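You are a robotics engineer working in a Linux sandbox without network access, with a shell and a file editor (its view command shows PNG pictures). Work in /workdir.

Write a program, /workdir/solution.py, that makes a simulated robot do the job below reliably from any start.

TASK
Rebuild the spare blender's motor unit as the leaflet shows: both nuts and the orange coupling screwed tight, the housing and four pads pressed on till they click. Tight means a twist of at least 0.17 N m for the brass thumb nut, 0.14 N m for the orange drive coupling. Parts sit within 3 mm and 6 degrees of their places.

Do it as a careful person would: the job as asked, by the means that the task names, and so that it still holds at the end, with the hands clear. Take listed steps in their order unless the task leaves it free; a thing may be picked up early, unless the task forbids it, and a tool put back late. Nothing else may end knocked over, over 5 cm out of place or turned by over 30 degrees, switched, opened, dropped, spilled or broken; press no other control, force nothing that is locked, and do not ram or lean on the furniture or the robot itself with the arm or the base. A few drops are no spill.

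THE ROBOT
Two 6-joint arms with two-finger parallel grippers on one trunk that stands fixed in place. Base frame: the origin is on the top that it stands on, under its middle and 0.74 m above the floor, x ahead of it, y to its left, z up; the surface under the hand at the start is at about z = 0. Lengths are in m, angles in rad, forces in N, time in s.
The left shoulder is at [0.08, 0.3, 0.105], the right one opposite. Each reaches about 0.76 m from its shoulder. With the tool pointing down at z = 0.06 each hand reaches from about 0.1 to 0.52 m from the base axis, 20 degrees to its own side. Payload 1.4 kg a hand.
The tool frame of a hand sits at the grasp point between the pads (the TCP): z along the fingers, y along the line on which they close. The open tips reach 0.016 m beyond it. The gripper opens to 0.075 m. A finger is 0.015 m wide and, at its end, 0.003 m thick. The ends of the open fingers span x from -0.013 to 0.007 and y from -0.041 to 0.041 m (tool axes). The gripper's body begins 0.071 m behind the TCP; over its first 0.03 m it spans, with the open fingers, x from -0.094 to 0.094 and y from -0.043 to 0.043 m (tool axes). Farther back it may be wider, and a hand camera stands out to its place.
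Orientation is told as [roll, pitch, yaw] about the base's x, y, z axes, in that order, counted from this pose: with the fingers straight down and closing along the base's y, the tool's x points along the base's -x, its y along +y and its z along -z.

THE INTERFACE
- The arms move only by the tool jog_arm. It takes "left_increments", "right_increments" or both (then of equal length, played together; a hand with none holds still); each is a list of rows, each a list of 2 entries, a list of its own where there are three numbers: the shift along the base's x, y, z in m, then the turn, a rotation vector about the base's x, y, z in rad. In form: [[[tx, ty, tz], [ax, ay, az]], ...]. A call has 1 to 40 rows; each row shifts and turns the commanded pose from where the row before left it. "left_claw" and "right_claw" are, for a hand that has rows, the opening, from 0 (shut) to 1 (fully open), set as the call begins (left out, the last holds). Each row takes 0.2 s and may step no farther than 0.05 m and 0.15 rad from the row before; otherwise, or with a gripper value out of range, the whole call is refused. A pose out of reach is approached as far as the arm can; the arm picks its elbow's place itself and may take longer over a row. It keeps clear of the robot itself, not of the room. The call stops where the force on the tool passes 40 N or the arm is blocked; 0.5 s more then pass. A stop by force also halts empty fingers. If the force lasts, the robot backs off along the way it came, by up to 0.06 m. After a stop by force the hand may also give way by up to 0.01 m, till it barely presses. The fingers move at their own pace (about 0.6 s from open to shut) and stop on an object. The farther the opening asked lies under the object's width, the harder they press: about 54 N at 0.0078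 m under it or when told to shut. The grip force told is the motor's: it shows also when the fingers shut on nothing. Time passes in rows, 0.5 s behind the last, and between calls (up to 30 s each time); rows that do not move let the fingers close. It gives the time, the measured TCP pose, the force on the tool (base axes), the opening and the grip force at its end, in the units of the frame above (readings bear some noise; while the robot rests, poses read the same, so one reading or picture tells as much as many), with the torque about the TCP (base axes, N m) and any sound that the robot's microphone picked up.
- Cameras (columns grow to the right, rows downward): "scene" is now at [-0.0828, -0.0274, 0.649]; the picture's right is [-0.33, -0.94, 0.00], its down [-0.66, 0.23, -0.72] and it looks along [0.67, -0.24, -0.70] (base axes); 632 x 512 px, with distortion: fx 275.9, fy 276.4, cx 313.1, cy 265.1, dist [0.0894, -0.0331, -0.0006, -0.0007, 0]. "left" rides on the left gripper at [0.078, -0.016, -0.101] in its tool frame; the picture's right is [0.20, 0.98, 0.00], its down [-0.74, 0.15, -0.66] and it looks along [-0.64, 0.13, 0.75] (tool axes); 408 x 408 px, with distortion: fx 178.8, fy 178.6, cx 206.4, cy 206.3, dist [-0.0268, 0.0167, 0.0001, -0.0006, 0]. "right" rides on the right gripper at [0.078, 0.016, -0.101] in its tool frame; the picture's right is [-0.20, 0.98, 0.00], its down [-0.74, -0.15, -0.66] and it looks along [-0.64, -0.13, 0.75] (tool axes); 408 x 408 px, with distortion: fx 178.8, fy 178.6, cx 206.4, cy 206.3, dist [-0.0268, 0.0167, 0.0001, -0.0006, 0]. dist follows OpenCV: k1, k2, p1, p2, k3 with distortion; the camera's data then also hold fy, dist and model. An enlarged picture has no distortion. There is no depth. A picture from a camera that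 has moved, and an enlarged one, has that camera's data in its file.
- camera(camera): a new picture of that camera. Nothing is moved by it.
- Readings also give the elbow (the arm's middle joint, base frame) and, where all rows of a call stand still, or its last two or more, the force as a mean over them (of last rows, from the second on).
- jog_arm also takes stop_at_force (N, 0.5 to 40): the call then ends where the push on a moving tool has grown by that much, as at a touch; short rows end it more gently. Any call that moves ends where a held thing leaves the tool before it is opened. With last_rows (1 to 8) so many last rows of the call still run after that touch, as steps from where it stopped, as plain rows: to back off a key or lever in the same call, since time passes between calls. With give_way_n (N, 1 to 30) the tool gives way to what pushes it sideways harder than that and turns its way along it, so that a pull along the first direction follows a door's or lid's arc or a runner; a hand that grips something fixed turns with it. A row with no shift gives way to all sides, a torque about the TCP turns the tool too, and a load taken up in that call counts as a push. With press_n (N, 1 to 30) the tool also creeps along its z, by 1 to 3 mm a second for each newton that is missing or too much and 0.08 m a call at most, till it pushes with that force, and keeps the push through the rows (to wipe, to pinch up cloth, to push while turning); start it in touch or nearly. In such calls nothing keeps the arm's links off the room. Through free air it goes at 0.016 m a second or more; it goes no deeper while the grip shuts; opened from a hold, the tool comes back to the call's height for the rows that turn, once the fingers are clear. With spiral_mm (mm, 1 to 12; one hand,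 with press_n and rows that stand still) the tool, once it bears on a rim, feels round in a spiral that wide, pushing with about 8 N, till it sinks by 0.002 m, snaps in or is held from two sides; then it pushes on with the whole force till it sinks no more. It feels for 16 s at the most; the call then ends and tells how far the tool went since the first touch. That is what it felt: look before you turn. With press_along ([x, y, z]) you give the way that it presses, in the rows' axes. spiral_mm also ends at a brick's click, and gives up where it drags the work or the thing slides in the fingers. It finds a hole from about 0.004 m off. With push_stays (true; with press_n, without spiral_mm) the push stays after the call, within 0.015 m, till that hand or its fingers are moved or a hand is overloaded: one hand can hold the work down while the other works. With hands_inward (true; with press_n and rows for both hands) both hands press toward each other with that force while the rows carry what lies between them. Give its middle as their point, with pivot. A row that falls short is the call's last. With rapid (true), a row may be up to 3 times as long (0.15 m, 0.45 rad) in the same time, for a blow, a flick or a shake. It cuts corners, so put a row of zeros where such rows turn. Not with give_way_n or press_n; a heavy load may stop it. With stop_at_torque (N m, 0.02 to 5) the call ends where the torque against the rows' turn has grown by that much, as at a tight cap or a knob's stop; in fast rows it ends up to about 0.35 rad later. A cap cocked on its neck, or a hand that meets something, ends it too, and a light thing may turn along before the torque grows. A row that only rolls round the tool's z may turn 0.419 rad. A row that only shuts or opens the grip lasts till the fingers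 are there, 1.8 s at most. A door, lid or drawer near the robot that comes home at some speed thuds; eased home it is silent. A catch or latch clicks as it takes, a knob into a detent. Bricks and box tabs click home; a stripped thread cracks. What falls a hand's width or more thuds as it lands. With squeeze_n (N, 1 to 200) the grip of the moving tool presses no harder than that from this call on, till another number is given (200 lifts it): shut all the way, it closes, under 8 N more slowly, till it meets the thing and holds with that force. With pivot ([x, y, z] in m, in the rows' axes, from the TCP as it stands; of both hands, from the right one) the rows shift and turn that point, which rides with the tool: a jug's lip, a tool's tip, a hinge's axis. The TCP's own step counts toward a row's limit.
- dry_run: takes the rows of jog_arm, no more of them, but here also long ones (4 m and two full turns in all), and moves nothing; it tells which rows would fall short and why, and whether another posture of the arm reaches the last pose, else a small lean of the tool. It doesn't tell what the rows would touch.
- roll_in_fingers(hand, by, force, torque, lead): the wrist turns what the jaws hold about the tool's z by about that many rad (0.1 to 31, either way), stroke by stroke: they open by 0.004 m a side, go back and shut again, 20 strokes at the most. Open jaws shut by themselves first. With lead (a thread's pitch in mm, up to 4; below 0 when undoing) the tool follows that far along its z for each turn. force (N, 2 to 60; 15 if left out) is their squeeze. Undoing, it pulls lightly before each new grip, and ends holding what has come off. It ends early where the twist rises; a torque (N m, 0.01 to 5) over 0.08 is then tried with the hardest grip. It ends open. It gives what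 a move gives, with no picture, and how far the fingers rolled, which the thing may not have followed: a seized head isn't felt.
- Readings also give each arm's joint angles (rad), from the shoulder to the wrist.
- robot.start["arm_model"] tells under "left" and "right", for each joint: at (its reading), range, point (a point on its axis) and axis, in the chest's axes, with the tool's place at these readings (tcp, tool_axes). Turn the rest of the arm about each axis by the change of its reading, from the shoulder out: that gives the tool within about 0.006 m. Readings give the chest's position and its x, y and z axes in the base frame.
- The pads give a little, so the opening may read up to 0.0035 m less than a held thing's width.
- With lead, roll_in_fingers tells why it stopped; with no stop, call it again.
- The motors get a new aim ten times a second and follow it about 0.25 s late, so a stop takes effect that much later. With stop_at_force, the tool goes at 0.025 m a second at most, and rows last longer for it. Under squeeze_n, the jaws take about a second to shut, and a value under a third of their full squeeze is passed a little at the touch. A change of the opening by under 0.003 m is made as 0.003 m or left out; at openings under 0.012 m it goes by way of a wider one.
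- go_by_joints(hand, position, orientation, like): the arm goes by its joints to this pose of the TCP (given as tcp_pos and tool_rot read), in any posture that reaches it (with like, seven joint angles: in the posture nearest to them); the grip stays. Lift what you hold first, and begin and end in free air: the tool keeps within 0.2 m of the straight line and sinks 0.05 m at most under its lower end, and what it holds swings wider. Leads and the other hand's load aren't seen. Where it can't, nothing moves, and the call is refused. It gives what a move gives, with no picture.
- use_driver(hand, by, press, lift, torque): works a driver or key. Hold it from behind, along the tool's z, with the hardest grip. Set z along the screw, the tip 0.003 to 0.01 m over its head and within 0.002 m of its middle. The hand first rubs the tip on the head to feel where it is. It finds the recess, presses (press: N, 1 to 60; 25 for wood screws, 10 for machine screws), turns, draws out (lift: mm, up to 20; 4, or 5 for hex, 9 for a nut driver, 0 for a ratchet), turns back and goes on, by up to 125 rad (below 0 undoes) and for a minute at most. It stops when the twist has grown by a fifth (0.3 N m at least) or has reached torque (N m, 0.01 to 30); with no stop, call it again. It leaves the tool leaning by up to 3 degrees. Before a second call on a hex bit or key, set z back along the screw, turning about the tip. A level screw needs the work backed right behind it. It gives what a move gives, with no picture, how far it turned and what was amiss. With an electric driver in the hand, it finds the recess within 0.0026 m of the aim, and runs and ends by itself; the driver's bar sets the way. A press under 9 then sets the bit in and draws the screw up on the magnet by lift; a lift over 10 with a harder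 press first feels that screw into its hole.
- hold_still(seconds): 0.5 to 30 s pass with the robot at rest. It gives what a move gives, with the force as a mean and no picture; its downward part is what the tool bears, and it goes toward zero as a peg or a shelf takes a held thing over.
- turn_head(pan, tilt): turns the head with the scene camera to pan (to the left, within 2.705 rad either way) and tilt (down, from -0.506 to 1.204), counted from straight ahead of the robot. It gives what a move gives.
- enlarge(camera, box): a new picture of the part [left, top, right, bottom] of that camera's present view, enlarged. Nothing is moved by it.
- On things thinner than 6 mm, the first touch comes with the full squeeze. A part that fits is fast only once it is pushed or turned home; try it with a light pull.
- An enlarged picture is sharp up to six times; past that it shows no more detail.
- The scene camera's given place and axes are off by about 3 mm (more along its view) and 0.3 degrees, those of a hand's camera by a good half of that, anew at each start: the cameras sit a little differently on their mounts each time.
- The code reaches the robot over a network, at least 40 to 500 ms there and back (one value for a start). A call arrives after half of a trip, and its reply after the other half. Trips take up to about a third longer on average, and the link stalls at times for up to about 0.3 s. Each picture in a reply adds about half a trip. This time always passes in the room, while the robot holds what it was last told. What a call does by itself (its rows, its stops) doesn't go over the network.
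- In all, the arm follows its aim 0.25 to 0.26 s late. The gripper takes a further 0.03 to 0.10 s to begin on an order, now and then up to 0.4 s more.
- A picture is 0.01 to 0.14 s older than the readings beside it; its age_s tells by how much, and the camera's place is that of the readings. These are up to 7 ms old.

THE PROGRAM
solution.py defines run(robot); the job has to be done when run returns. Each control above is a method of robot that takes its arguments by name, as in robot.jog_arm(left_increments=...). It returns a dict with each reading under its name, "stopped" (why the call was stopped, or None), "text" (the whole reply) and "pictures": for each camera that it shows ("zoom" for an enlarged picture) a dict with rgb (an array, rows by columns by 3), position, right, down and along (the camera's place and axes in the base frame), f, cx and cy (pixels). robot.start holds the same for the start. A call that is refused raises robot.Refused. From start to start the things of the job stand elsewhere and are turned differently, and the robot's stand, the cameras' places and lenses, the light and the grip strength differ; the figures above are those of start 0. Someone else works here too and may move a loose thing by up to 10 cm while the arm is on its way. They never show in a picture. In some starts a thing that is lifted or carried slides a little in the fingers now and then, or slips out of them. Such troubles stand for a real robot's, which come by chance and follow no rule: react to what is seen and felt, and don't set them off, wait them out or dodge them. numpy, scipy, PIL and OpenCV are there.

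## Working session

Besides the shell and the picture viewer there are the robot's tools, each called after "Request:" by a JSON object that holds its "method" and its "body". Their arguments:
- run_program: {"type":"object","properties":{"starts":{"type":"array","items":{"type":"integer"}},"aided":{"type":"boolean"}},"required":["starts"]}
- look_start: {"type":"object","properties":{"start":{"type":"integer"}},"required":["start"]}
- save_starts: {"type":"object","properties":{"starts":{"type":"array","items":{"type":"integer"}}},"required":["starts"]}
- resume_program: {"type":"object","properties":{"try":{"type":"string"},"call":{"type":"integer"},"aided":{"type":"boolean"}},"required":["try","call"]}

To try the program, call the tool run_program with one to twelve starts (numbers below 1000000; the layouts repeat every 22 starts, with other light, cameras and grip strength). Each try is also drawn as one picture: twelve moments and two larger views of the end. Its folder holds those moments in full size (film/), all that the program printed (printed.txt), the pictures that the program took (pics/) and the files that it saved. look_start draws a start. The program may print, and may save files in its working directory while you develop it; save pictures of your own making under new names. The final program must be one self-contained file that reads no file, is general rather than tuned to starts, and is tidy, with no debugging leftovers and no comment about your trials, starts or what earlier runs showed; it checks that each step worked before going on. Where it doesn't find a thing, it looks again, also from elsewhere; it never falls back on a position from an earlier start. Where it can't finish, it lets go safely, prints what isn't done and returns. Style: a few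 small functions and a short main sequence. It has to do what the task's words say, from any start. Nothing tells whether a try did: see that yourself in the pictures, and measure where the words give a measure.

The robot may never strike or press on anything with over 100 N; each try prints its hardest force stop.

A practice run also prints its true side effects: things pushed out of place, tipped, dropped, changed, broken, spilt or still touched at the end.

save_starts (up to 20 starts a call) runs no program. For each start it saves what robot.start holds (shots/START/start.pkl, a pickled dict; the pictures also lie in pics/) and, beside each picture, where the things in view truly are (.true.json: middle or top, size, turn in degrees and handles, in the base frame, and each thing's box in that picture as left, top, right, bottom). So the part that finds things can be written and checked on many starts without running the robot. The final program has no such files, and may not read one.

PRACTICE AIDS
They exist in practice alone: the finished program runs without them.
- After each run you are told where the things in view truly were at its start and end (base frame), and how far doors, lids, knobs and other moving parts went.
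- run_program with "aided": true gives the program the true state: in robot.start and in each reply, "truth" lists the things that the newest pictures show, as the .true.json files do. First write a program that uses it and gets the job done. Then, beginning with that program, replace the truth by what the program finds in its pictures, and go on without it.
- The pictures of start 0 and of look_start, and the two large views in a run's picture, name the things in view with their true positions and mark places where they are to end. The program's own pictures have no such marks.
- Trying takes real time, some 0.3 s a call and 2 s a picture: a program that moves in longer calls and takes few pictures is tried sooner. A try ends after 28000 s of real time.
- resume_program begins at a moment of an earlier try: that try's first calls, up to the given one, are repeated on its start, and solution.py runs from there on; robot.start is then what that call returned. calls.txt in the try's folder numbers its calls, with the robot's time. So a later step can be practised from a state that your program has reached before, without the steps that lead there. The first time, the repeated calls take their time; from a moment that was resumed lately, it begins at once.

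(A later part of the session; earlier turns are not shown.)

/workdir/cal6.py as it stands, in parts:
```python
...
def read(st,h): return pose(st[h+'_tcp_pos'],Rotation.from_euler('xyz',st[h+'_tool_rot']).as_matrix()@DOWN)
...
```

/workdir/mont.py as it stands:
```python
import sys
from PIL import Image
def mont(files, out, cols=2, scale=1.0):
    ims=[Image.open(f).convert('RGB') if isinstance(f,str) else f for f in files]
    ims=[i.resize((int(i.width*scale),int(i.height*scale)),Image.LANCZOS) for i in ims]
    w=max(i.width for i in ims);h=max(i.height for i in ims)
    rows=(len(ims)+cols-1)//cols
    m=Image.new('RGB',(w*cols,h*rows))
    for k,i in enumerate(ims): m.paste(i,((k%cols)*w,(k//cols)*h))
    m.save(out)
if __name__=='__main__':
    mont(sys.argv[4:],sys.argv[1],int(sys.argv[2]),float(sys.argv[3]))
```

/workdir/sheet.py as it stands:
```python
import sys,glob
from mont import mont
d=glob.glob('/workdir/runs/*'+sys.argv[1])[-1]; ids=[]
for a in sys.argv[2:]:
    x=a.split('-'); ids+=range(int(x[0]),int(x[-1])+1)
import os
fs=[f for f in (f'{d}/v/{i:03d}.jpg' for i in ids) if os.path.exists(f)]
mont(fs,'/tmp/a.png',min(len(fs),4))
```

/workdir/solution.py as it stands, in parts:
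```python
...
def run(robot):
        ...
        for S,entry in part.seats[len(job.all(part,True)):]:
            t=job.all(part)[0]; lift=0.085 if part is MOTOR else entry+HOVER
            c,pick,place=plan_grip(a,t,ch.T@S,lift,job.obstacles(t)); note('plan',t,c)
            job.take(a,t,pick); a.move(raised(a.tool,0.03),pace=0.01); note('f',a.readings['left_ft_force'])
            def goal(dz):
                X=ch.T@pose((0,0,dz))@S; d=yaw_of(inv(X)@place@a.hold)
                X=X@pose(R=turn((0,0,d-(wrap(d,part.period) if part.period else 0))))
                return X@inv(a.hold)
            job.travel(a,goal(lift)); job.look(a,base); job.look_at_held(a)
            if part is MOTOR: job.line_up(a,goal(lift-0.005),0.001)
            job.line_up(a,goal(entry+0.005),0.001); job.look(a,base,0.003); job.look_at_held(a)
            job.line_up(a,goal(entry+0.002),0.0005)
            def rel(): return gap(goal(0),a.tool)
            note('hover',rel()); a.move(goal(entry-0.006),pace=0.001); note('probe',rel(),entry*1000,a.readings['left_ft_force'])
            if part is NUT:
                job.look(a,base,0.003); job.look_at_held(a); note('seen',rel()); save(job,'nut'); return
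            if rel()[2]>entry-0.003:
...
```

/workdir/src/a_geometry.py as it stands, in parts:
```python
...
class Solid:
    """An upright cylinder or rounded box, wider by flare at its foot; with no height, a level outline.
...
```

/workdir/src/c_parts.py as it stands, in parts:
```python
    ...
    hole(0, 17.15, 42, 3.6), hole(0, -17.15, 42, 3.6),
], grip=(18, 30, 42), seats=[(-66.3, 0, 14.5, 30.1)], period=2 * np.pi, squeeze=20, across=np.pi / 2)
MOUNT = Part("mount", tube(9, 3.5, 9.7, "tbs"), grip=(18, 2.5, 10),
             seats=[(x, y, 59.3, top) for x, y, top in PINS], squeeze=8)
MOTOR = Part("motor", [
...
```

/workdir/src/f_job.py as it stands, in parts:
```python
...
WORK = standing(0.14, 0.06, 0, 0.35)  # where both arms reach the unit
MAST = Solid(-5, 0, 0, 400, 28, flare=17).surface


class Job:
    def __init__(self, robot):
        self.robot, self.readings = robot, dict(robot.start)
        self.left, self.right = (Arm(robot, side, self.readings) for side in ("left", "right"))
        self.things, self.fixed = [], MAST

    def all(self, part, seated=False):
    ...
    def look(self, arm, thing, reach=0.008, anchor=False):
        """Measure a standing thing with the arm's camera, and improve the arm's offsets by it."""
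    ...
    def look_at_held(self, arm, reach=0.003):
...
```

Request:
{"method": "run_program", "body": {"starts": [6,15]}}

```text
start 6: the program crashed; ended at 28 s after 13 calls; force stops 0; side effects: none; picture: runs/009_start6/film.png
truly, at the start (base frame, m): blender chassis middle [0.302, 0.103, 0.044], turned -101.0 degrees; speed switch block middle [0.292, 0.289, 0.029], turned -94.0 degrees; yellow capacitor middle [0.302, 0.368, 0.029], turned -94.0 degrees; red rubber mount middle [0.221, 0.444, 0.013], turned -94.0 degrees; red rubber mount middle [0.217, 0.384, 0.013], turned -94.0 degrees; red rubber mount middle [0.214, 0.324, 0.013], turned -94.0 degrees; red rubber mount middle [0.21, 0.264, 0.013], turned -94.0 degrees; blender motor middle [0.398, 0.302, 0.072], turned -94.0 degrees; blue cooling fan middle [0.412, 0.441, 0.018], turned -94.0 degrees; cream seat ring middle [0.28, -0.176, 0.014], turned -92.0 degrees; green washer middle [0.361, -0.339, 0.018], turned -92.0 degrees; brass thumb nut middle [0.309, 0.478, 0.015], turned -94.0 degrees; brass thumb nut middle [0.305, 0.423, 0.015], turned -94.0 degrees; cream housing middle [0.41, -0.19, 0.067], turned -92.0 degrees; grey jug pad middle [0.222, -0.13, 0.016], turned -92.0 degrees; grey jug pad middle [0.22, -0.19, 0.016], turned -92.0 degrees
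truly, at the end (base frame, m): blender chassis middle [0.302, 0.103, 0.044], turned -101.0 degrees; speed switch block middle [0.292, 0.289, 0.029], turned -94.0 degrees; yellow capacitor middle [0.302, 0.368, 0.029], turned -94.0 degrees; red rubber mount middle [0.221, 0.444, 0.013], turned -94.0 degrees; red rubber mount middle [0.217, 0.384, 0.013], turned -94.0 degrees; red rubber mount middle [0.214, 0.324, 0.013], turned -94.0 degrees; red rubber mount middle [0.21, 0.264, 0.013], turned -94.0 degrees; blender motor middle [0.398, 0.302, 0.072], turned -94.0 degrees; blue cooling fan middle [0.412, 0.441, 0.018], turned -94.0 degrees; cream seat ring middle [0.28, -0.176, 0.014], turned -92.0 degrees; green washer middle [0.361, -0.339, 0.018], turned -92.0 degrees; brass thumb nut middle [0.309, 0.478, 0.015], turned -94.0 degrees; brass thumb nut middle [0.305, 0.423, 0.015], turned -94.0 degrees; cream housing middle [0.41, -0.19, 0.067], turned -92.0 degrees; grey jug pad middle [0.222, -0.13, 0.016], turned -92.0 degrees; grey jug pad middle [0.22, -0.19, 0.016], turned -92.0 degrees
Traceback (most recent call last):
  File "solution.py", line 26, in run
    job.take(a,t,pick); a.move(raised(a.tool,0.03),pace=0.01); note('f',a.readings['left_ft_force'])
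    ~~~~~~~~^^^^^^^^^^
  File "/workdir/src/f_job.py", line 109, in take
    self.look(arm, thing)
    ~~~~~~~~~^^^^^^^^^^^^
  File "/workdir/src/f_job.py", line 48, in look
    raise Trouble(f"the {thing} is not where it was")
a_geometry.Trouble: the capacitor is not where it was

start 15: the program crashed; ended at 146 s after 98 calls; force stops 0; side effects: none; picture: runs/009_start15/film.png
truly, at the start (base frame, m): blender chassis middle [0.325, 0.072, 0.044], turned -62.0 degrees; speed switch block middle [0.307, 0.293, 0.029], turned -90.0 degrees; yellow capacitor middle [0.312, 0.373, 0.029], turned -90.0 degrees; red rubber mount middle [0.226, 0.323, 0.013], turned -90.0 degrees; red rubber mount middle [0.226, 0.263, 0.013], turned -90.0 degrees; blender motor middle [0.411, 0.312, 0.072], turned -90.0 degrees; blue cooling fan middle [0.417, 0.452, 0.018], turned -90.0 degrees; cream seat ring middle [0.269, -0.187, 0.014], turned -88.0 degrees; green washer middle [0.358, -0.344, 0.018], turned -88.0 degrees; brass thumb nut middle [0.312, 0.483, 0.015], turned -90.0 degrees; brass thumb nut middle [0.312, 0.428, 0.015], turned -90.0 degrees; cream housing middle [0.399, -0.193, 0.067], turned -88.0 degrees; grey jug pad middle [0.207, -0.143, 0.016], turned -88.0 degrees; grey jug pad middle [0.209, -0.203, 0.016], turned -88.0 degrees; grey jug pad middle [0.211, -0.263, 0.016], turned -88.0 degrees; grey jug pad middle [0.212, -0.323, 0.016], turned -88.0 degrees
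truly, at the end (base frame, m): blender chassis middle [0.325, 0.072, 0.044], turned -62.0 degrees; speed switch block middle [0.263, 0.04, 0.035], turned -62.0 degrees; yellow capacitor middle [0.372, 0.096, 0.035], turned -139.0 degrees; red rubber mount middle [0.227, 0.443, 0.013], turned -90.0 degrees; red rubber mount middle [0.227, 0.383, 0.013], turned -90.0 degrees; red rubber mount middle [0.323, 0.123, 0.063], turned -144.0 degrees; red rubber mount middle [0.226, 0.263, 0.013], turned -90.0 degrees; blender motor middle [0.411, 0.312, 0.072], turned -90.0 degrees; blue cooling fan middle [0.417, 0.452, 0.018], turned -90.0 degrees; cream seat ring middle [0.269, -0.187, 0.014], turned -88.0 degrees; green washer middle [0.358, -0.344, 0.018], turned -88.0 degrees; brass thumb nut middle [0.312, 0.483, 0.015], turned -90.0 degrees; brass thumb nut middle [0.312, 0.428, 0.015], turned -90.0 degrees; cream housing middle [0.399, -0.193, 0.067], turned -88.0 degrees; grey jug pad middle [0.207, -0.143, 0.016], turned -88.0 degrees; grey jug pad middle [0.209, -0.203, 0.016], turned -88.0 degrees
Traceback (most recent call last):
  File "solution.py", line 26, in run
    job.take(a,t,pick); a.move(raised(a.tool,0.03),pace=0.01); note('f',a.readings['left_ft_force'])
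    ~~~~~~~~^^^^^^^^^^
  File "/workdir/src/f_job.py", line 120, in take
    raise Trouble(f"the fingers did not close on the {thing}")
a_geometry.Trouble: the fingers did not close on the mount
```

```bash
cd /workdir; tail -4 runs/009_start6/log.txt; tail -n +12 runs/009_start15/log.txt | cut -c1-170; python sheet.py 009_start15 4-28; cp /tmp/a.png /tmp/b.png;  python sheet.py 009_start6 4
```

```text
  22.2 offsets [ -2.8  27.4 -21.7  47.8  47.4  -9.9]
  22.2 plan capacitor 0.01301
  27.2 travel 0.07 None [  1.1   0.6   4.2   6.4 -19.7 -16.9]
  27.2 look #4 capacitor 0.15 d [ 2.5 -8.2 -1.   8.2  3.9  0. ] at [304.5 359.8   7. ]
  17.0 offsets [  2.4 -24.   24.8 -26.8 -15.2  54.2]
  17.0 plan capacitor 0.02324
  21.6 travel 0.07 None [  0.3  -2.2   4.2  -1.4 -22.6 -11.8]
  21.6 look #4 capacitor 0.80 d [-0.5 -4.5  0.4  9.   2.8  0. ] at [311.5 368.5   8.4]
  25.5 line_up 1 [-1.1 -0.2  0.  -6.8  1.5 -2. ]
  27.0 at grip [-0.3  1.5  0.6 -2.4  4.5 -3.4]
  29.2 gripped 0.0211 13.9
  30.6 f [-0.5, -0.3, -1.4]
  35.0 travel 0.25 None [ -1.    2.4   7.1 -19.  -13.9  -1.8]
  35.0 look #5 chassis 0.78 d [ 0.  -2.6  2.1  1.6  4.6 -1.8] at [325.   69.4   2.1]
  35.0 held #6 capacitor 0.72 d [ 0.3  0.7  1.   1.2 -7.   0.2] at [372.9  97.9  46.3]
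  39.5 line_up 1 [-0.  -0.2  0.4 -3.9 -3.6  3.1]
  39.5 look #7 chassis 0.78 d [ 0.5  0.3  0.1 -0.5 -0.4  0.6] at [327.6  68.6   0.9]
  39.5 held #8 capacitor 0.71 d [ 0.  -0.  -0.1  1.2 -0.7 -0. ] at [373.5  92.9  30.2]
  43.9 line_up 1 [ 0.  -0.4 -0.2  0.2 -2.2  0.4]
  43.9 hover [-0.   0.4 13.1 -0.2  2.2 -0.4]
  46.3 probe [-0.   0.3  7.5 -1.7 -0.1 -0.4] 10.9 [0.5, -1.1, 0.4]
  47.7 down [ 0.3  0.3  1.3 -3.1 -2.3 -2.4] [3.2, -3.1, 6.5]
  48.7 down [ 0.2  0.2  1.2 -3.  -2.1 -0.5] [3.0, -2.7, 8.1]
  48.7 look #9 chassis 0.76 d [-0.1 -0.5 -0.4 -1.6  0.6  1.8] at [327.8  68.    0.1]
  48.7 held #10 capacitor 0.72 d [ 0.2 -0.  -1.2  5.7 12.4 -0. ] at [374.6  93.1  15. ]
  48.7 seen [ 1.   0.3  0.5  4.3  9.6 -0.5]
  51.6 check #11 capacitor 0.89 d [-1.2  0.1  2.1  4.8  5.2 -0. ] at [372.7  92.7  16.7]
  53.1 CHECKPOINT capacitor call 36
  53.1 plan switch 0.2468
  58.7 travel 0.15 None [ 2.3 -0.2  5.5 -7.9 -7.1  3.3]
  58.7 look #12 switch 0.76 d [ 2.8 -3.3 -3.7 -3.4 -5.9 -4.3] at [314.3 289.7   4.3]
  62.6 line_up 1 [-0.6  0.3  0.6 -1.2  0.3 -0.4]
  63.8 at grip [-0.9 -0.3  0.1  1.7  0.2 -1. ]
  65.6 gripped 0.0185 18.3
  67.1 f [-0.6, -0.1, -2.1]
  72.4 travel 0.25 None [  1.    1.7   7.2  -2.8 -18.7  -3.1]
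  72.4 look #13 chassis 0.78 d [ 0.5 -1.3  4.3 -8.9 -3.6 -5.2] at [328.3  66.8   4.4]
  72.4 held #14 switch 0.73 d [  2.8   2.    1.6  35.2 -47.   -9.8] at [274.2  41.3  49.4]
  76.7 line_up 1 [-0.5  0.5  0.2  2.8  1.1  0.9]
  76.7 look #15 chassis 0.78 d [ 0.3  0.6 -0.6 -1.5  3.   3.6] at [328.7  68.6   0.2]
  76.7 held #16 switch 0.76 d [ 0.1  0.1  0.1  1.5 -2.8  2.1] at [270.7  36.7  35.6]
  82.8 line_up 2 [-0.3 -0.3  0.9  0.3 -2.  -1.6]
  82.8 hover [ 0.4  0.3 16.7 -0.3  2.   1.6]
  85.0 probe [ 0.6  0.3 10.8 -2.6 -0.2  1.9] 15.6 [-0.4, -0.5, 1.6]
  86.6 down [ 1.4 -0.4 -0.8 -0.6  1.2  2.4] [-1.4, -0.1, 3.8]
  87.5 down [ 1.2 -0.3 -0.8 -0.6  1.3  2.1] [3.2, -3.3, 5.6]
  87.5 look #17 chassis 0.80 d [-0.  -0.2 -0.  -0.1 -1.4  0.5] at [329.1  68.5   0.1]
  87.5 held #18 switch 0.67 d [ 0.2 -0.2 -0.1 -6.4 -1.3  5.7] at [271.9  37.1  13.8]
  87.5 seen [ 1.4 -0.  -0.9 -7.   1.4  7.4]
  90.2 check #19 switch 0.76 d [ 1.3  1.3 -0.5  0.1 -6.6 -3.5] at [271.9  38.7  14.1]
  91.8 CHECKPOINT switch call 62
  91.8 plan mount 0.137
  96.7 travel 0.25 None [  1.5  -1.4   6.7  -6.7 -19.9 -14.2]
  96.7 look #20 mount 0.80 d [ 4.8 -0.3 -2.3  6.7 -5.9  0. ] at [230.8 322.7   5.7]
  98.9 line_up 0 [-0.9 -0.3  0.3 -9.1 -8.1 -7.2]
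 100.0 at grip [ 0.3  0.8  0.6  0.4 -1.4  2.4]
 102.0 gripped 0.0145 11.2
 103.4 f [-1.8, 0.4, -3.2]
 107.1 travel 0.07 None [  1.8   3.3   4.1 -12.9 -11.1  -0.8]
 107.1 look #21 chassis 0.78 d [ 2.2 -0.9 -0.5  5.9 -5.7 -3.9] at [331.3  67.6  -0.4]
 107.1 held #22 mount 0.47 d [-0.3  0.4 -0.7  4.8  6.8 -0.1] at [327.6 122.2 105.6]
 111.3 line_up 1 [  0.6   0.    0.7 -10.6  -3.4  -3.3]
 111.3 look #23 chassis 0.82 d [ 1.   1.   0.5 -2.   0.1  4.9] at [330.7  67.4   0.4]
 111.3 held #24 mount 0.41 d [ 0.1  0.  -0.1  4.5  4.4  0. ] at [327.2 117.5  92. ]
 117.3 line_up 2 [ 0.  -0.1 -0.1 -1.7  2.4  5.6]
 117.3 hover [-0.   0.1 30.8  1.7 -2.4 -5.6]
 119.7 probe [ 0.9 -0.1 22.8 -1.7  1.6  0.2] 28.7 [-0.5, -0.5, 1.7]
 122.1 down [ 0.8  0.  -2.  -5.6  1.5  2. ] [-0.4, -0.9, 1.8]
 122.9 down [ 0.8  0.  -2.  -5.6  1.5  2. ] [0.0, -0.6, 3.1]
 122.9 look #25 chassis 0.69 d [ 0.1 -0.1 -0.3  1.  -1.4  0.2] at [330.9  67.4  -0.1]
 122.9 held #26 mount 0.74 d [ -0.3   0.4   0.7  -3.6 -10.5   0.1] at [328.8 118.8  58.1]
 122.9 seen [  0.3   0.6  -1.1 -10.2  -7.7   2.4]
 125.5 check #27 mount 0.84 d [ -0.8   1.2   0.7  -2.5 -10.7  -0. ] at [327.6 119.4  59.9]
 126.8 CHECKPOINT mount call 87
 126.8 plan mount 0.2391
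 130.9 travel 0.15 None [ 2.1 -1.1  7.3 -6.9 -9.2  4.5]
 130.9 look #28 mount 0.79 d [ 5.7 -3.  -0.3  0.6 -7.5  0. ] at [231.7 260.    7.7]
 142.2 line_up 5 [-2.9  1.  -5.5 -2.8 21.3  0.6]
 142.2   < jog_arm left hand out of reach, approached as far as the arm can: row 1 (row 1: the arm would meet the robot's body; short by 0.005 m and 0.0 rad)
 143.0   < jog_arm left hand out of reach, approached as far as the arm can: row 1 (row 1: the arm would meet the robot's body; short by 0.016 m and 0.017 rad)
 143.8 at grip [  2.6  -1.   16.8   2.8 -20.9  -0.7]
 146.4 gripped 0 39.5
```

View /tmp/b.png

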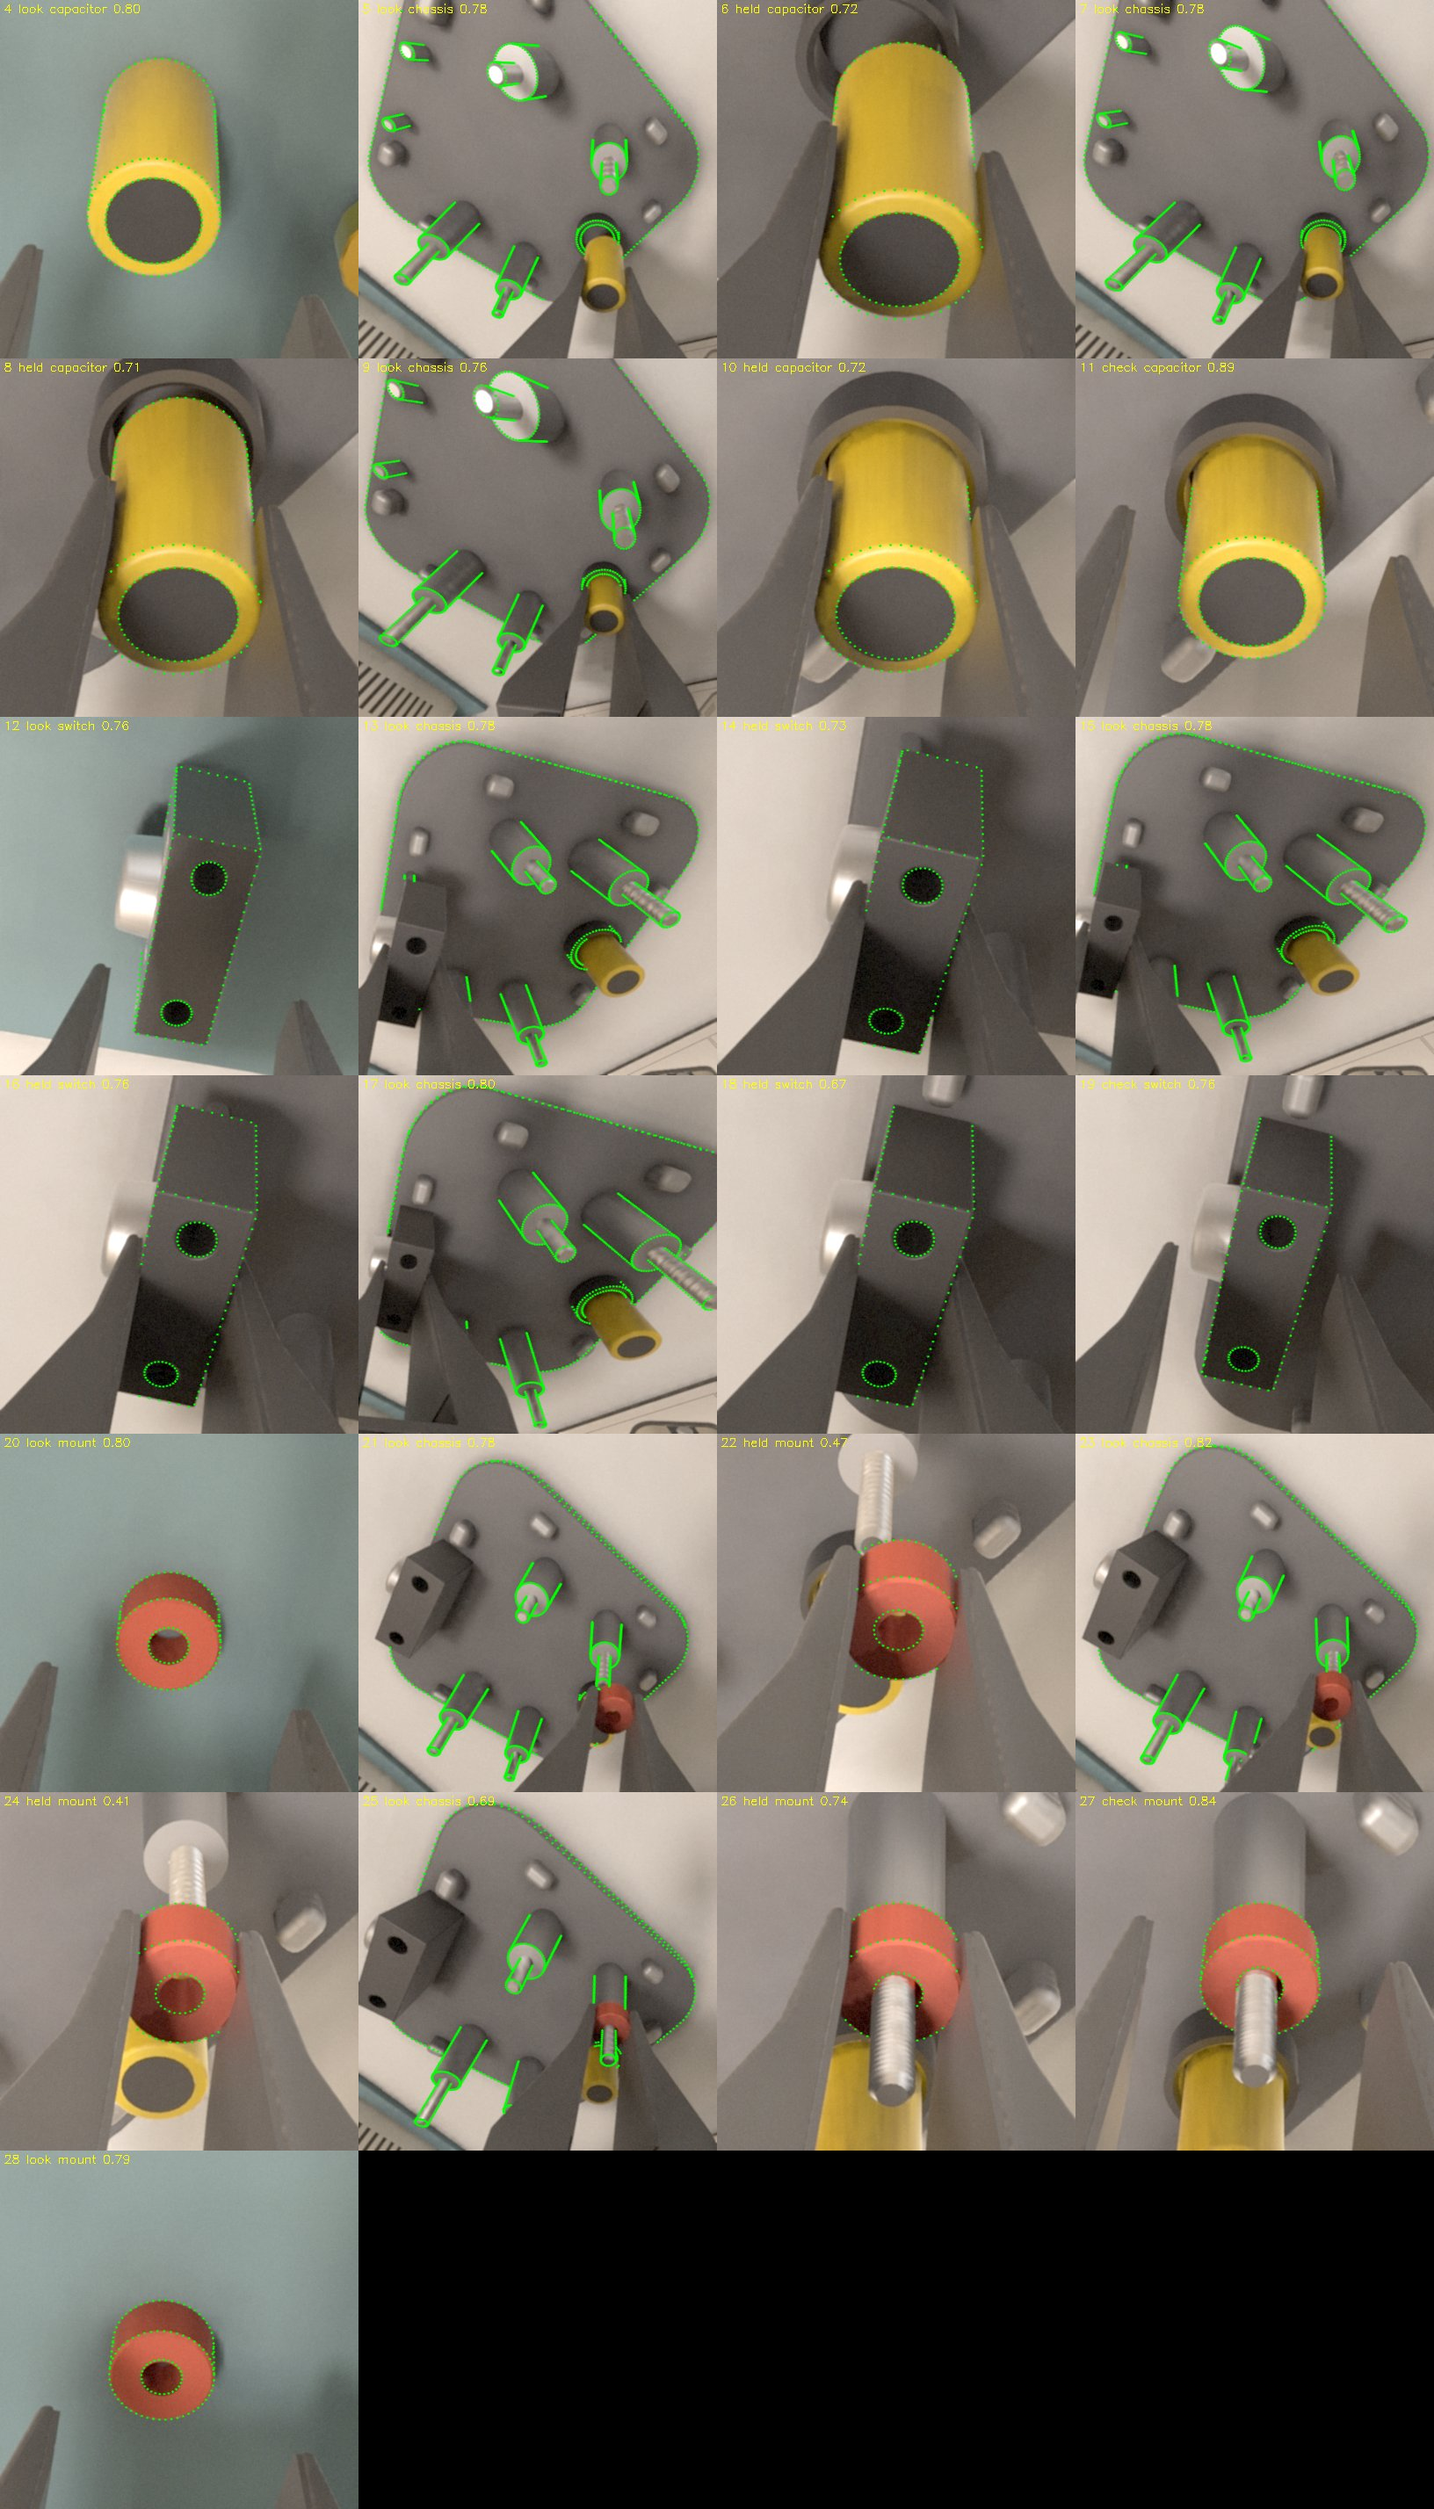

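View /tmp/a.png

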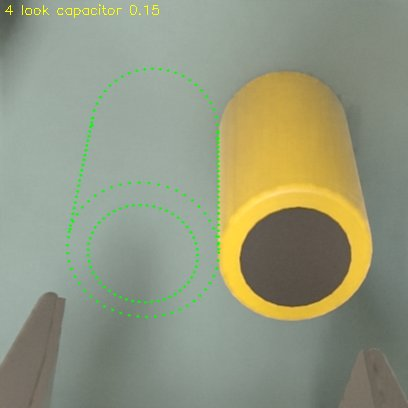

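```bash
cd /workdir; python - <<'E'
s=open('src/f_job.py').read()
s=s.replace('''        self.things, self.fixed = [], MAST
''','''        self.things = []
        self.fixed = np.vstack([MAST] + [SHOULDER + (*arm.base[:2], 0) for arm in (self.left, self.right)])
''').replace('''MAST = Solid(-5, 0, 0, 400, 28, flare=17).surface
''','''MAST = Solid(-5, 0, 0, 400, 30, flare=20).surface
SHOULDER = Solid(0, 0, 0, 200, 75).surface
''')
s=s.replace('''        self.look(arm, thing)
        yaw =''','''        self.look(arm, thing, 0.02)
        self.look(arm, thing, 0.004)
        yaw =''')
open('src/f_job.py','w').write(s)
s=open('src/c_parts.py').read()
s=s.replace("PINS], squeeze=8)","PINS], squeeze=3)").replace("grip=(18, 30, 42)","grip=(18, 32, 42)")
open('src/c_parts.py','w').write(s)
s=open('solution.py').read()
s=s.replace("job.look(a,base); job.look_at_held(a)","job.look(a,base,0.015); job.look_at_held(a)")
open('solution.py','w').write(s)
E
```

```text
(no output)
```

Request:
{"method": "run_program", "body": {"starts": [6,15]}}

```text
start 6: the program crashed; ended at 139 s after 76 calls; force stops 0; side effects: shirt basket is still touched; picture: runs/010_start6/film.png
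truly, at the start (base frame, m): blender chassis middle [0.302, 0.103, 0.044], turned -101.0 degrees; speed switch block middle [0.292, 0.289, 0.029], turned -94.0 degrees; yellow capacitor middle [0.302, 0.368, 0.029], turned -94.0 degrees; red rubber mount middle [0.221, 0.444, 0.013], turned -94.0 degrees; red rubber mount middle [0.217, 0.384, 0.013], turned -94.0 degrees; red rubber mount middle [0.214, 0.324, 0.013], turned -94.0 degrees; red rubber mount middle [0.21, 0.264, 0.013], turned -94.0 degrees; blender motor middle [0.398, 0.302, 0.072], turned -94.0 degrees; blue cooling fan middle [0.412, 0.441, 0.018], turned -94.0 degrees; cream seat ring middle [0.28, -0.176, 0.014], turned -92.0 degrees; green washer middle [0.361, -0.339, 0.018], turned -92.0 degrees; brass thumb nut middle [0.309, 0.478, 0.015], turned -94.0 degrees; brass thumb nut middle [0.305, 0.423, 0.015], turned -94.0 degrees; cream housing middle [0.41, -0.19, 0.067], turned -92.0 degrees; grey jug pad middle [0.222, -0.13, 0.016], turned -92.0 degrees; grey jug pad middle [0.22, -0.19, 0.016], turned -92.0 degrees
truly, at the end (base frame, m): blender chassis middle [0.302, 0.103, 0.044], turned -101.0 degrees; speed switch block middle [0.234, 0.117, 0.035], turned -101.0 degrees; yellow capacitor middle [0.353, 0.093, 0.035], turned -145.0 degrees; red rubber mount middle [0.218, 0.445, 0.013], turned -92.0 degrees; red rubber mount middle [0.217, 0.384, 0.013], turned -94.0 degrees; red rubber mount middle [0.214, 0.324, 0.013], turned -94.0 degrees; red rubber mount middle [0.21, 0.264, 0.013], turned -94.0 degrees; blender motor middle [0.398, 0.302, 0.072], turned -94.0 degrees; blue cooling fan middle [0.412, 0.441, 0.018], turned -94.0 degrees; cream seat ring middle [0.28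, -0.176, 0.014], turned -92.0 degrees; green washer middle [0.361, -0.339, 0.018], turned -92.0 degrees; brass thumb nut middle [0.309, 0.478, 0.015], turned -94.0 degrees; brass thumb nut middle [0.305, 0.423, 0.015], turned -94.0 degrees; cream housing middle [0.41, -0.19, 0.067], turned -92.0 degrees; grey jug pad middle [0.222, -0.13, 0.016], turned -92.0 degrees; grey jug pad middle [0.22, -0.19, 0.016], turned -92.0 degrees
Traceback (most recent call last):
  File "solution.py", line 26, in run
    job.take(a,t,pick); a.move(raised(a.tool,0.03),pace=0.01); note('f',a.readings['left_ft_force'])
    ~~~~~~~~^^^^^^^^^^
  File "/workdir/src/f_job.py", line 123, in take
    raise Trouble(f"the fingers did not close on the {thing}")
a_geometry.Trouble: the fingers did not close on the mount

start 15: the program crashed; ended at 194 s after 123 calls; force stops 0; side effects: bd mount3 is still touched; picture: runs/010_start15/film.png
truly, at the start (base frame, m): blender chassis middle [0.325, 0.072, 0.044], turned -62.0 degrees; speed switch block middle [0.307, 0.293, 0.029], turned -90.0 degrees; yellow capacitor middle [0.312, 0.373, 0.029], turned -90.0 degrees; red rubber mount middle [0.226, 0.323, 0.013], turned -90.0 degrees; red rubber mount middle [0.226, 0.263, 0.013], turned -90.0 degrees; blender motor middle [0.411, 0.312, 0.072], turned -90.0 degrees; blue cooling fan middle [0.417, 0.452, 0.018], turned -90.0 degrees; cream seat ring middle [0.269, -0.187, 0.014], turned -88.0 degrees; green washer middle [0.358, -0.344, 0.018], turned -88.0 degrees; brass thumb nut middle [0.312, 0.483, 0.015], turned -90.0 degrees; brass thumb nut middle [0.312, 0.428, 0.015], turned -90.0 degrees; cream housing middle [0.399, -0.193, 0.067], turned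 -88.0 degrees; grey jug pad middle [0.207, -0.143, 0.016], turned -88.0 degrees; grey jug pad middle [0.209, -0.203, 0.016], turned -88.0 degrees; grey jug pad middle [0.211, -0.263, 0.016], turned -88.0 degrees; grey jug pad middle [0.212, -0.323, 0.016], turned -88.0 degrees
truly, at the end (base frame, m): blender chassis middle [0.325, 0.072, 0.044], turned -62.0 degrees; speed switch block middle [0.262, 0.039, 0.035], turned -62.0 degrees; yellow capacitor middle [0.372, 0.096, 0.035], turned -139.0 degrees; red rubber mount middle [0.227, 0.443, 0.013], turned -90.0 degrees; red rubber mount middle [0.324, 0.123, 0.063], turned 168.0 degrees; red rubber mount middle [0.324, 0.024, 0.104], turned 178.0 degrees; blender motor middle [0.411, 0.312, 0.072], turned -90.0 degrees; blue cooling fan middle [0.417, 0.452, 0.018], turned -90.0 degrees; cream seat ring middle [0.269, -0.187, 0.014], turned -88.0 degrees; green washer middle [0.358, -0.344, 0.018], turned -88.0 degrees; brass thumb nut middle [0.312, 0.483, 0.015], turned -90.0 degrees; brass thumb nut middle [0.312, 0.428, 0.015], turned -90.0 degrees; cream housing middle [0.399, -0.193, 0.067], turned -88.0 degrees; grey jug pad middle [0.207, -0.143, 0.016], turned -88.0 degrees; grey jug pad middle [0.209, -0.203, 0.016], turned -88.0 degrees; grey jug pad middle [0.211, -0.263, 0.016], turned -88.0 degrees
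Traceback (most recent call last):
  File "solution.py", line 43, in run
    job.look(a,base,0.003); job.look_at_held(a); note('seen',rel())
                            ~~~~~~~~~~~~~~~~^^^
  File "/workdir/src/f_job.py", line 62, in look_at_held
    raise Trouble(f"the {thing} is not in the fingers as it was")
a_geometry.Trouble: the mount is not in the fingers as it was
```

```bash
cd /workdir; tail -12 runs/010_start6/log.txt | cut -c1-200; echo; grep -n "plan mount" runs/010_start15/log.txt; tail -n 48 runs/010_start15/log.txt | cut -c1-200; ls runs/010_start15/v | tail -2; python sheet.py 010_start15 25-40
```

```text
 109.3 look #19 chassis 0.80 d [-0.3  0.2 -0.6 -0.3  0.1 -0.6] at [296.5 103.1  -0.3]
 109.3 held #20 switch 0.83 d [  0.2  -1.2  -0.9 -12.   -6.1   1.6] at [232.3 114.   12.8]
 109.3 seen [  0.8  -1.1  -1.6 -12.4  -0.1   0.2]
 113.5 check #21 switch 0.83 d [ 0.9  0.3  0.5  1.2  0.8 -4.3] at [232.4 115.9  14.9]
 115.7 CHECKPOINT switch call 66
 115.7 plan mount 0.1102
 123.9 travel 0.6 None [-1.4 -0.7  4.5 18.8  6.4 -6.7]
 123.9 look #22 mount 0.82 d [-14.8   9.8   2.5  10.4   1.9   0.1] at [206.2 453.8  10.5]
 123.9 look #23 mount 0.80 d [-0.1 -0.   0.2  8.9  1.1 -0.1] at [204.8 452.4   8.7]
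 133.6 line_up 3 [-0.6 -1.  -1.1 -5.6  5.2 -0.6]
 136.2 at grip [  4.6   8.7   6.5  41.3 -21.5  -0. ]
 138.9 gripped 0 0.2

61:  97.3 plan mount 0.2413
85: 138.5 plan mount 0.3543
  97.3 CHECKPOINT switch call 67
  97.3 plan mount 0.2413
 104.2 travel 0.6 None [-0.  -1.6  2.7 -4.8 -1.  -4.1]
 104.2 look #22 mount 0.79 d [ 4.5 -1.4 -2.9  7.7  1.   0.1] at [230.5 321.6   5.1]
 104.2 look #23 mount 0.81 d [-0.  -0.   0.1  9.2  1.2  0.1] at [233.1 322.3   7.3]
 108.4 line_up 1 [ 0.5 -1.4 -0.4 -5.3 -3.3 -0.5]
 109.4 at grip [ 0.2  0.5  0.2 -2.7  1.6 -2.5]
 111.2 gripped 0.0162 2.2
 112.4 f [-0.1, -0.8, -1.6]
 116.4 travel 0.07 None [  1.6   0.7   4.4 -13.3   3.1  10.6]
 116.4 look #24 chassis 0.83 d [ 2.5 -1.1  0.3  5.1 -6.3 -5.4] at [332.   67.5   0.6]
 116.4 held #25 mount 0.68 d [ 0.1  0.5  0.2  0.3 10.2 -0.2] at [328.  119.7 106.2]
 120.8 line_up 1 [-0.9  0.4  0.1 -7.9 -2.3  2.3]
 120.8 look #26 chassis 0.81 d [ 1.1  0.2  0.3 -3.9 -0.   3.2] at [331.5  66.5   0.4]
 120.8 held #27 mount 0.67 d [ 0.1  0.  -0.1  1.2 -2.9 -0. ] at [329.5 117.3  92.9]
 128.8 line_up 3 [-0.1 -0.5  0.5 -3.4  1.1 -2.7]
 128.8 hover [ 0.1  0.6 30.2  3.4 -1.1  2.7]
 130.9 probe [ 1.4 -0.4 25.3  2.3  0.3  3.3] 28.7 [-0.1, -0.7, 0.6]
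 133.6 down [ 1.6 -0.3 -1.5  2.7  1.   4.1] [2.2, -1.7, 4.3]
 134.4 down [ 1.  -0.7 -1.7  2.4  1.5  2.3] [1.1, -1.5, 3.8]
 134.4 look #28 chassis 0.69 d [-0.5 -0.8 -0.4 -0.1 -0.7 -1. ] at [331.   66.2  -0.2]
 134.4 held #29 mount 0.82 d [-0.3  0.1  0.6 -1.5 -7.  -0. ] at [330.  117.6  58.4]
 134.4 seen [ 1.2  0.2 -0.6  1.1 -4.8  2.1]
 137.2 check #30 mount 0.83 d [-0.1  0.9  1.2 -1.1 -7.4  0. ] at [328.7 118.3  60.3]
 138.5 CHECKPOINT mount call 95
 138.5 plan mount 0.3543
 142.8 travel 0.15 None [  0.7  -2.1   5.4  -6.6 -10.4  -9.9]
 142.8 look #31 mount 0.81 d [ 7.  -2.2 -0.4  8.4 -4.4  0. ] at [233.  260.8   7.6]
 142.8 look #32 mount 0.81 d [ 0.   0.   0.   4.6 -2.5  0. ] at [233.3 260.8   7.9]
 147.1 line_up 1 [ 0.9 -0.6  0.4 -4.6 -0.5  6.8]
 148.2 at grip [ 0.9  0.3  0.9 -0.6 -0.7 -3.2]
 150.8 gripped 0.0165 6.3
 152.0 f [-0.3, -0.2, -1.8]
 156.9 travel 0.07 None [  3.3   1.4   8.3 -19.8 -12.1  14.8]
 156.9 look #33 chassis 0.71 d [-0.9 -2.   0.8 -5.8  0.3 -0.1] at [329.9  64.4   0.7]
 156.9 held #34 mount 0.53 d [ 0.6  0.4 -1.1 -2.3 11.2 -0.2] at [337.1  18.2 108.2]
 163.0 line_up 2 [-0.1 -0.   0.4 -6.7  5.9 -1.3]
 163.0 look #35 chassis 0.74 d [ 1.1  0.9  0.7 -3.   0.5  3.9] at [331.2  67.2   0.7]
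 163.0 held #36 mount 0.52 d [ 0.1 -0.3 -0.3 -7.2  0.  -0. ] at [332.7  15.6  92. ]
 174.7 line_up 5 [0.  0.  0.2 3.  4.9 0.5]
 174.7 hover [-0.   0.  30.5 -3.  -4.9 -0.5]
 176.9 probe [ 0.3  0.1 26.5 -3.7 -6.2 -5.4] 28.7 [5.2, -5.9, 4.1]
 176.9   < jog_arm the left tool went since the first touch: [0.0086, -0.0092, -0.0398] | stopped in row 2 (left hand): the held thing left the tool; the commanded pose is now the measured one
 188.1 spiral [  9.7 -11.4 -42.4 -34.5 -22.7  -5.4]
 191.5 down [  8.8 -11.  -12.  -21.5  -9.9  -8.2] [-0.7, 0.2, -2.3]
 193.0 down [  8.3 -10.1  -1.4 -19.8  -8.6  -7.7] [3.7, -4.1, -0.3]
 193.0 look #37 chassis 0.78 d [-0.6 -1.   0.2  1.4 -2.5 -3.8] at [330.9  66.6   0.6]
 193.0 held #38 mount 0.14 d [ 1.9 -0.8  1.9  1.3  4.4 -0.1] at [343.9   5.4  60.1]
038.jpg
038.pkl
```

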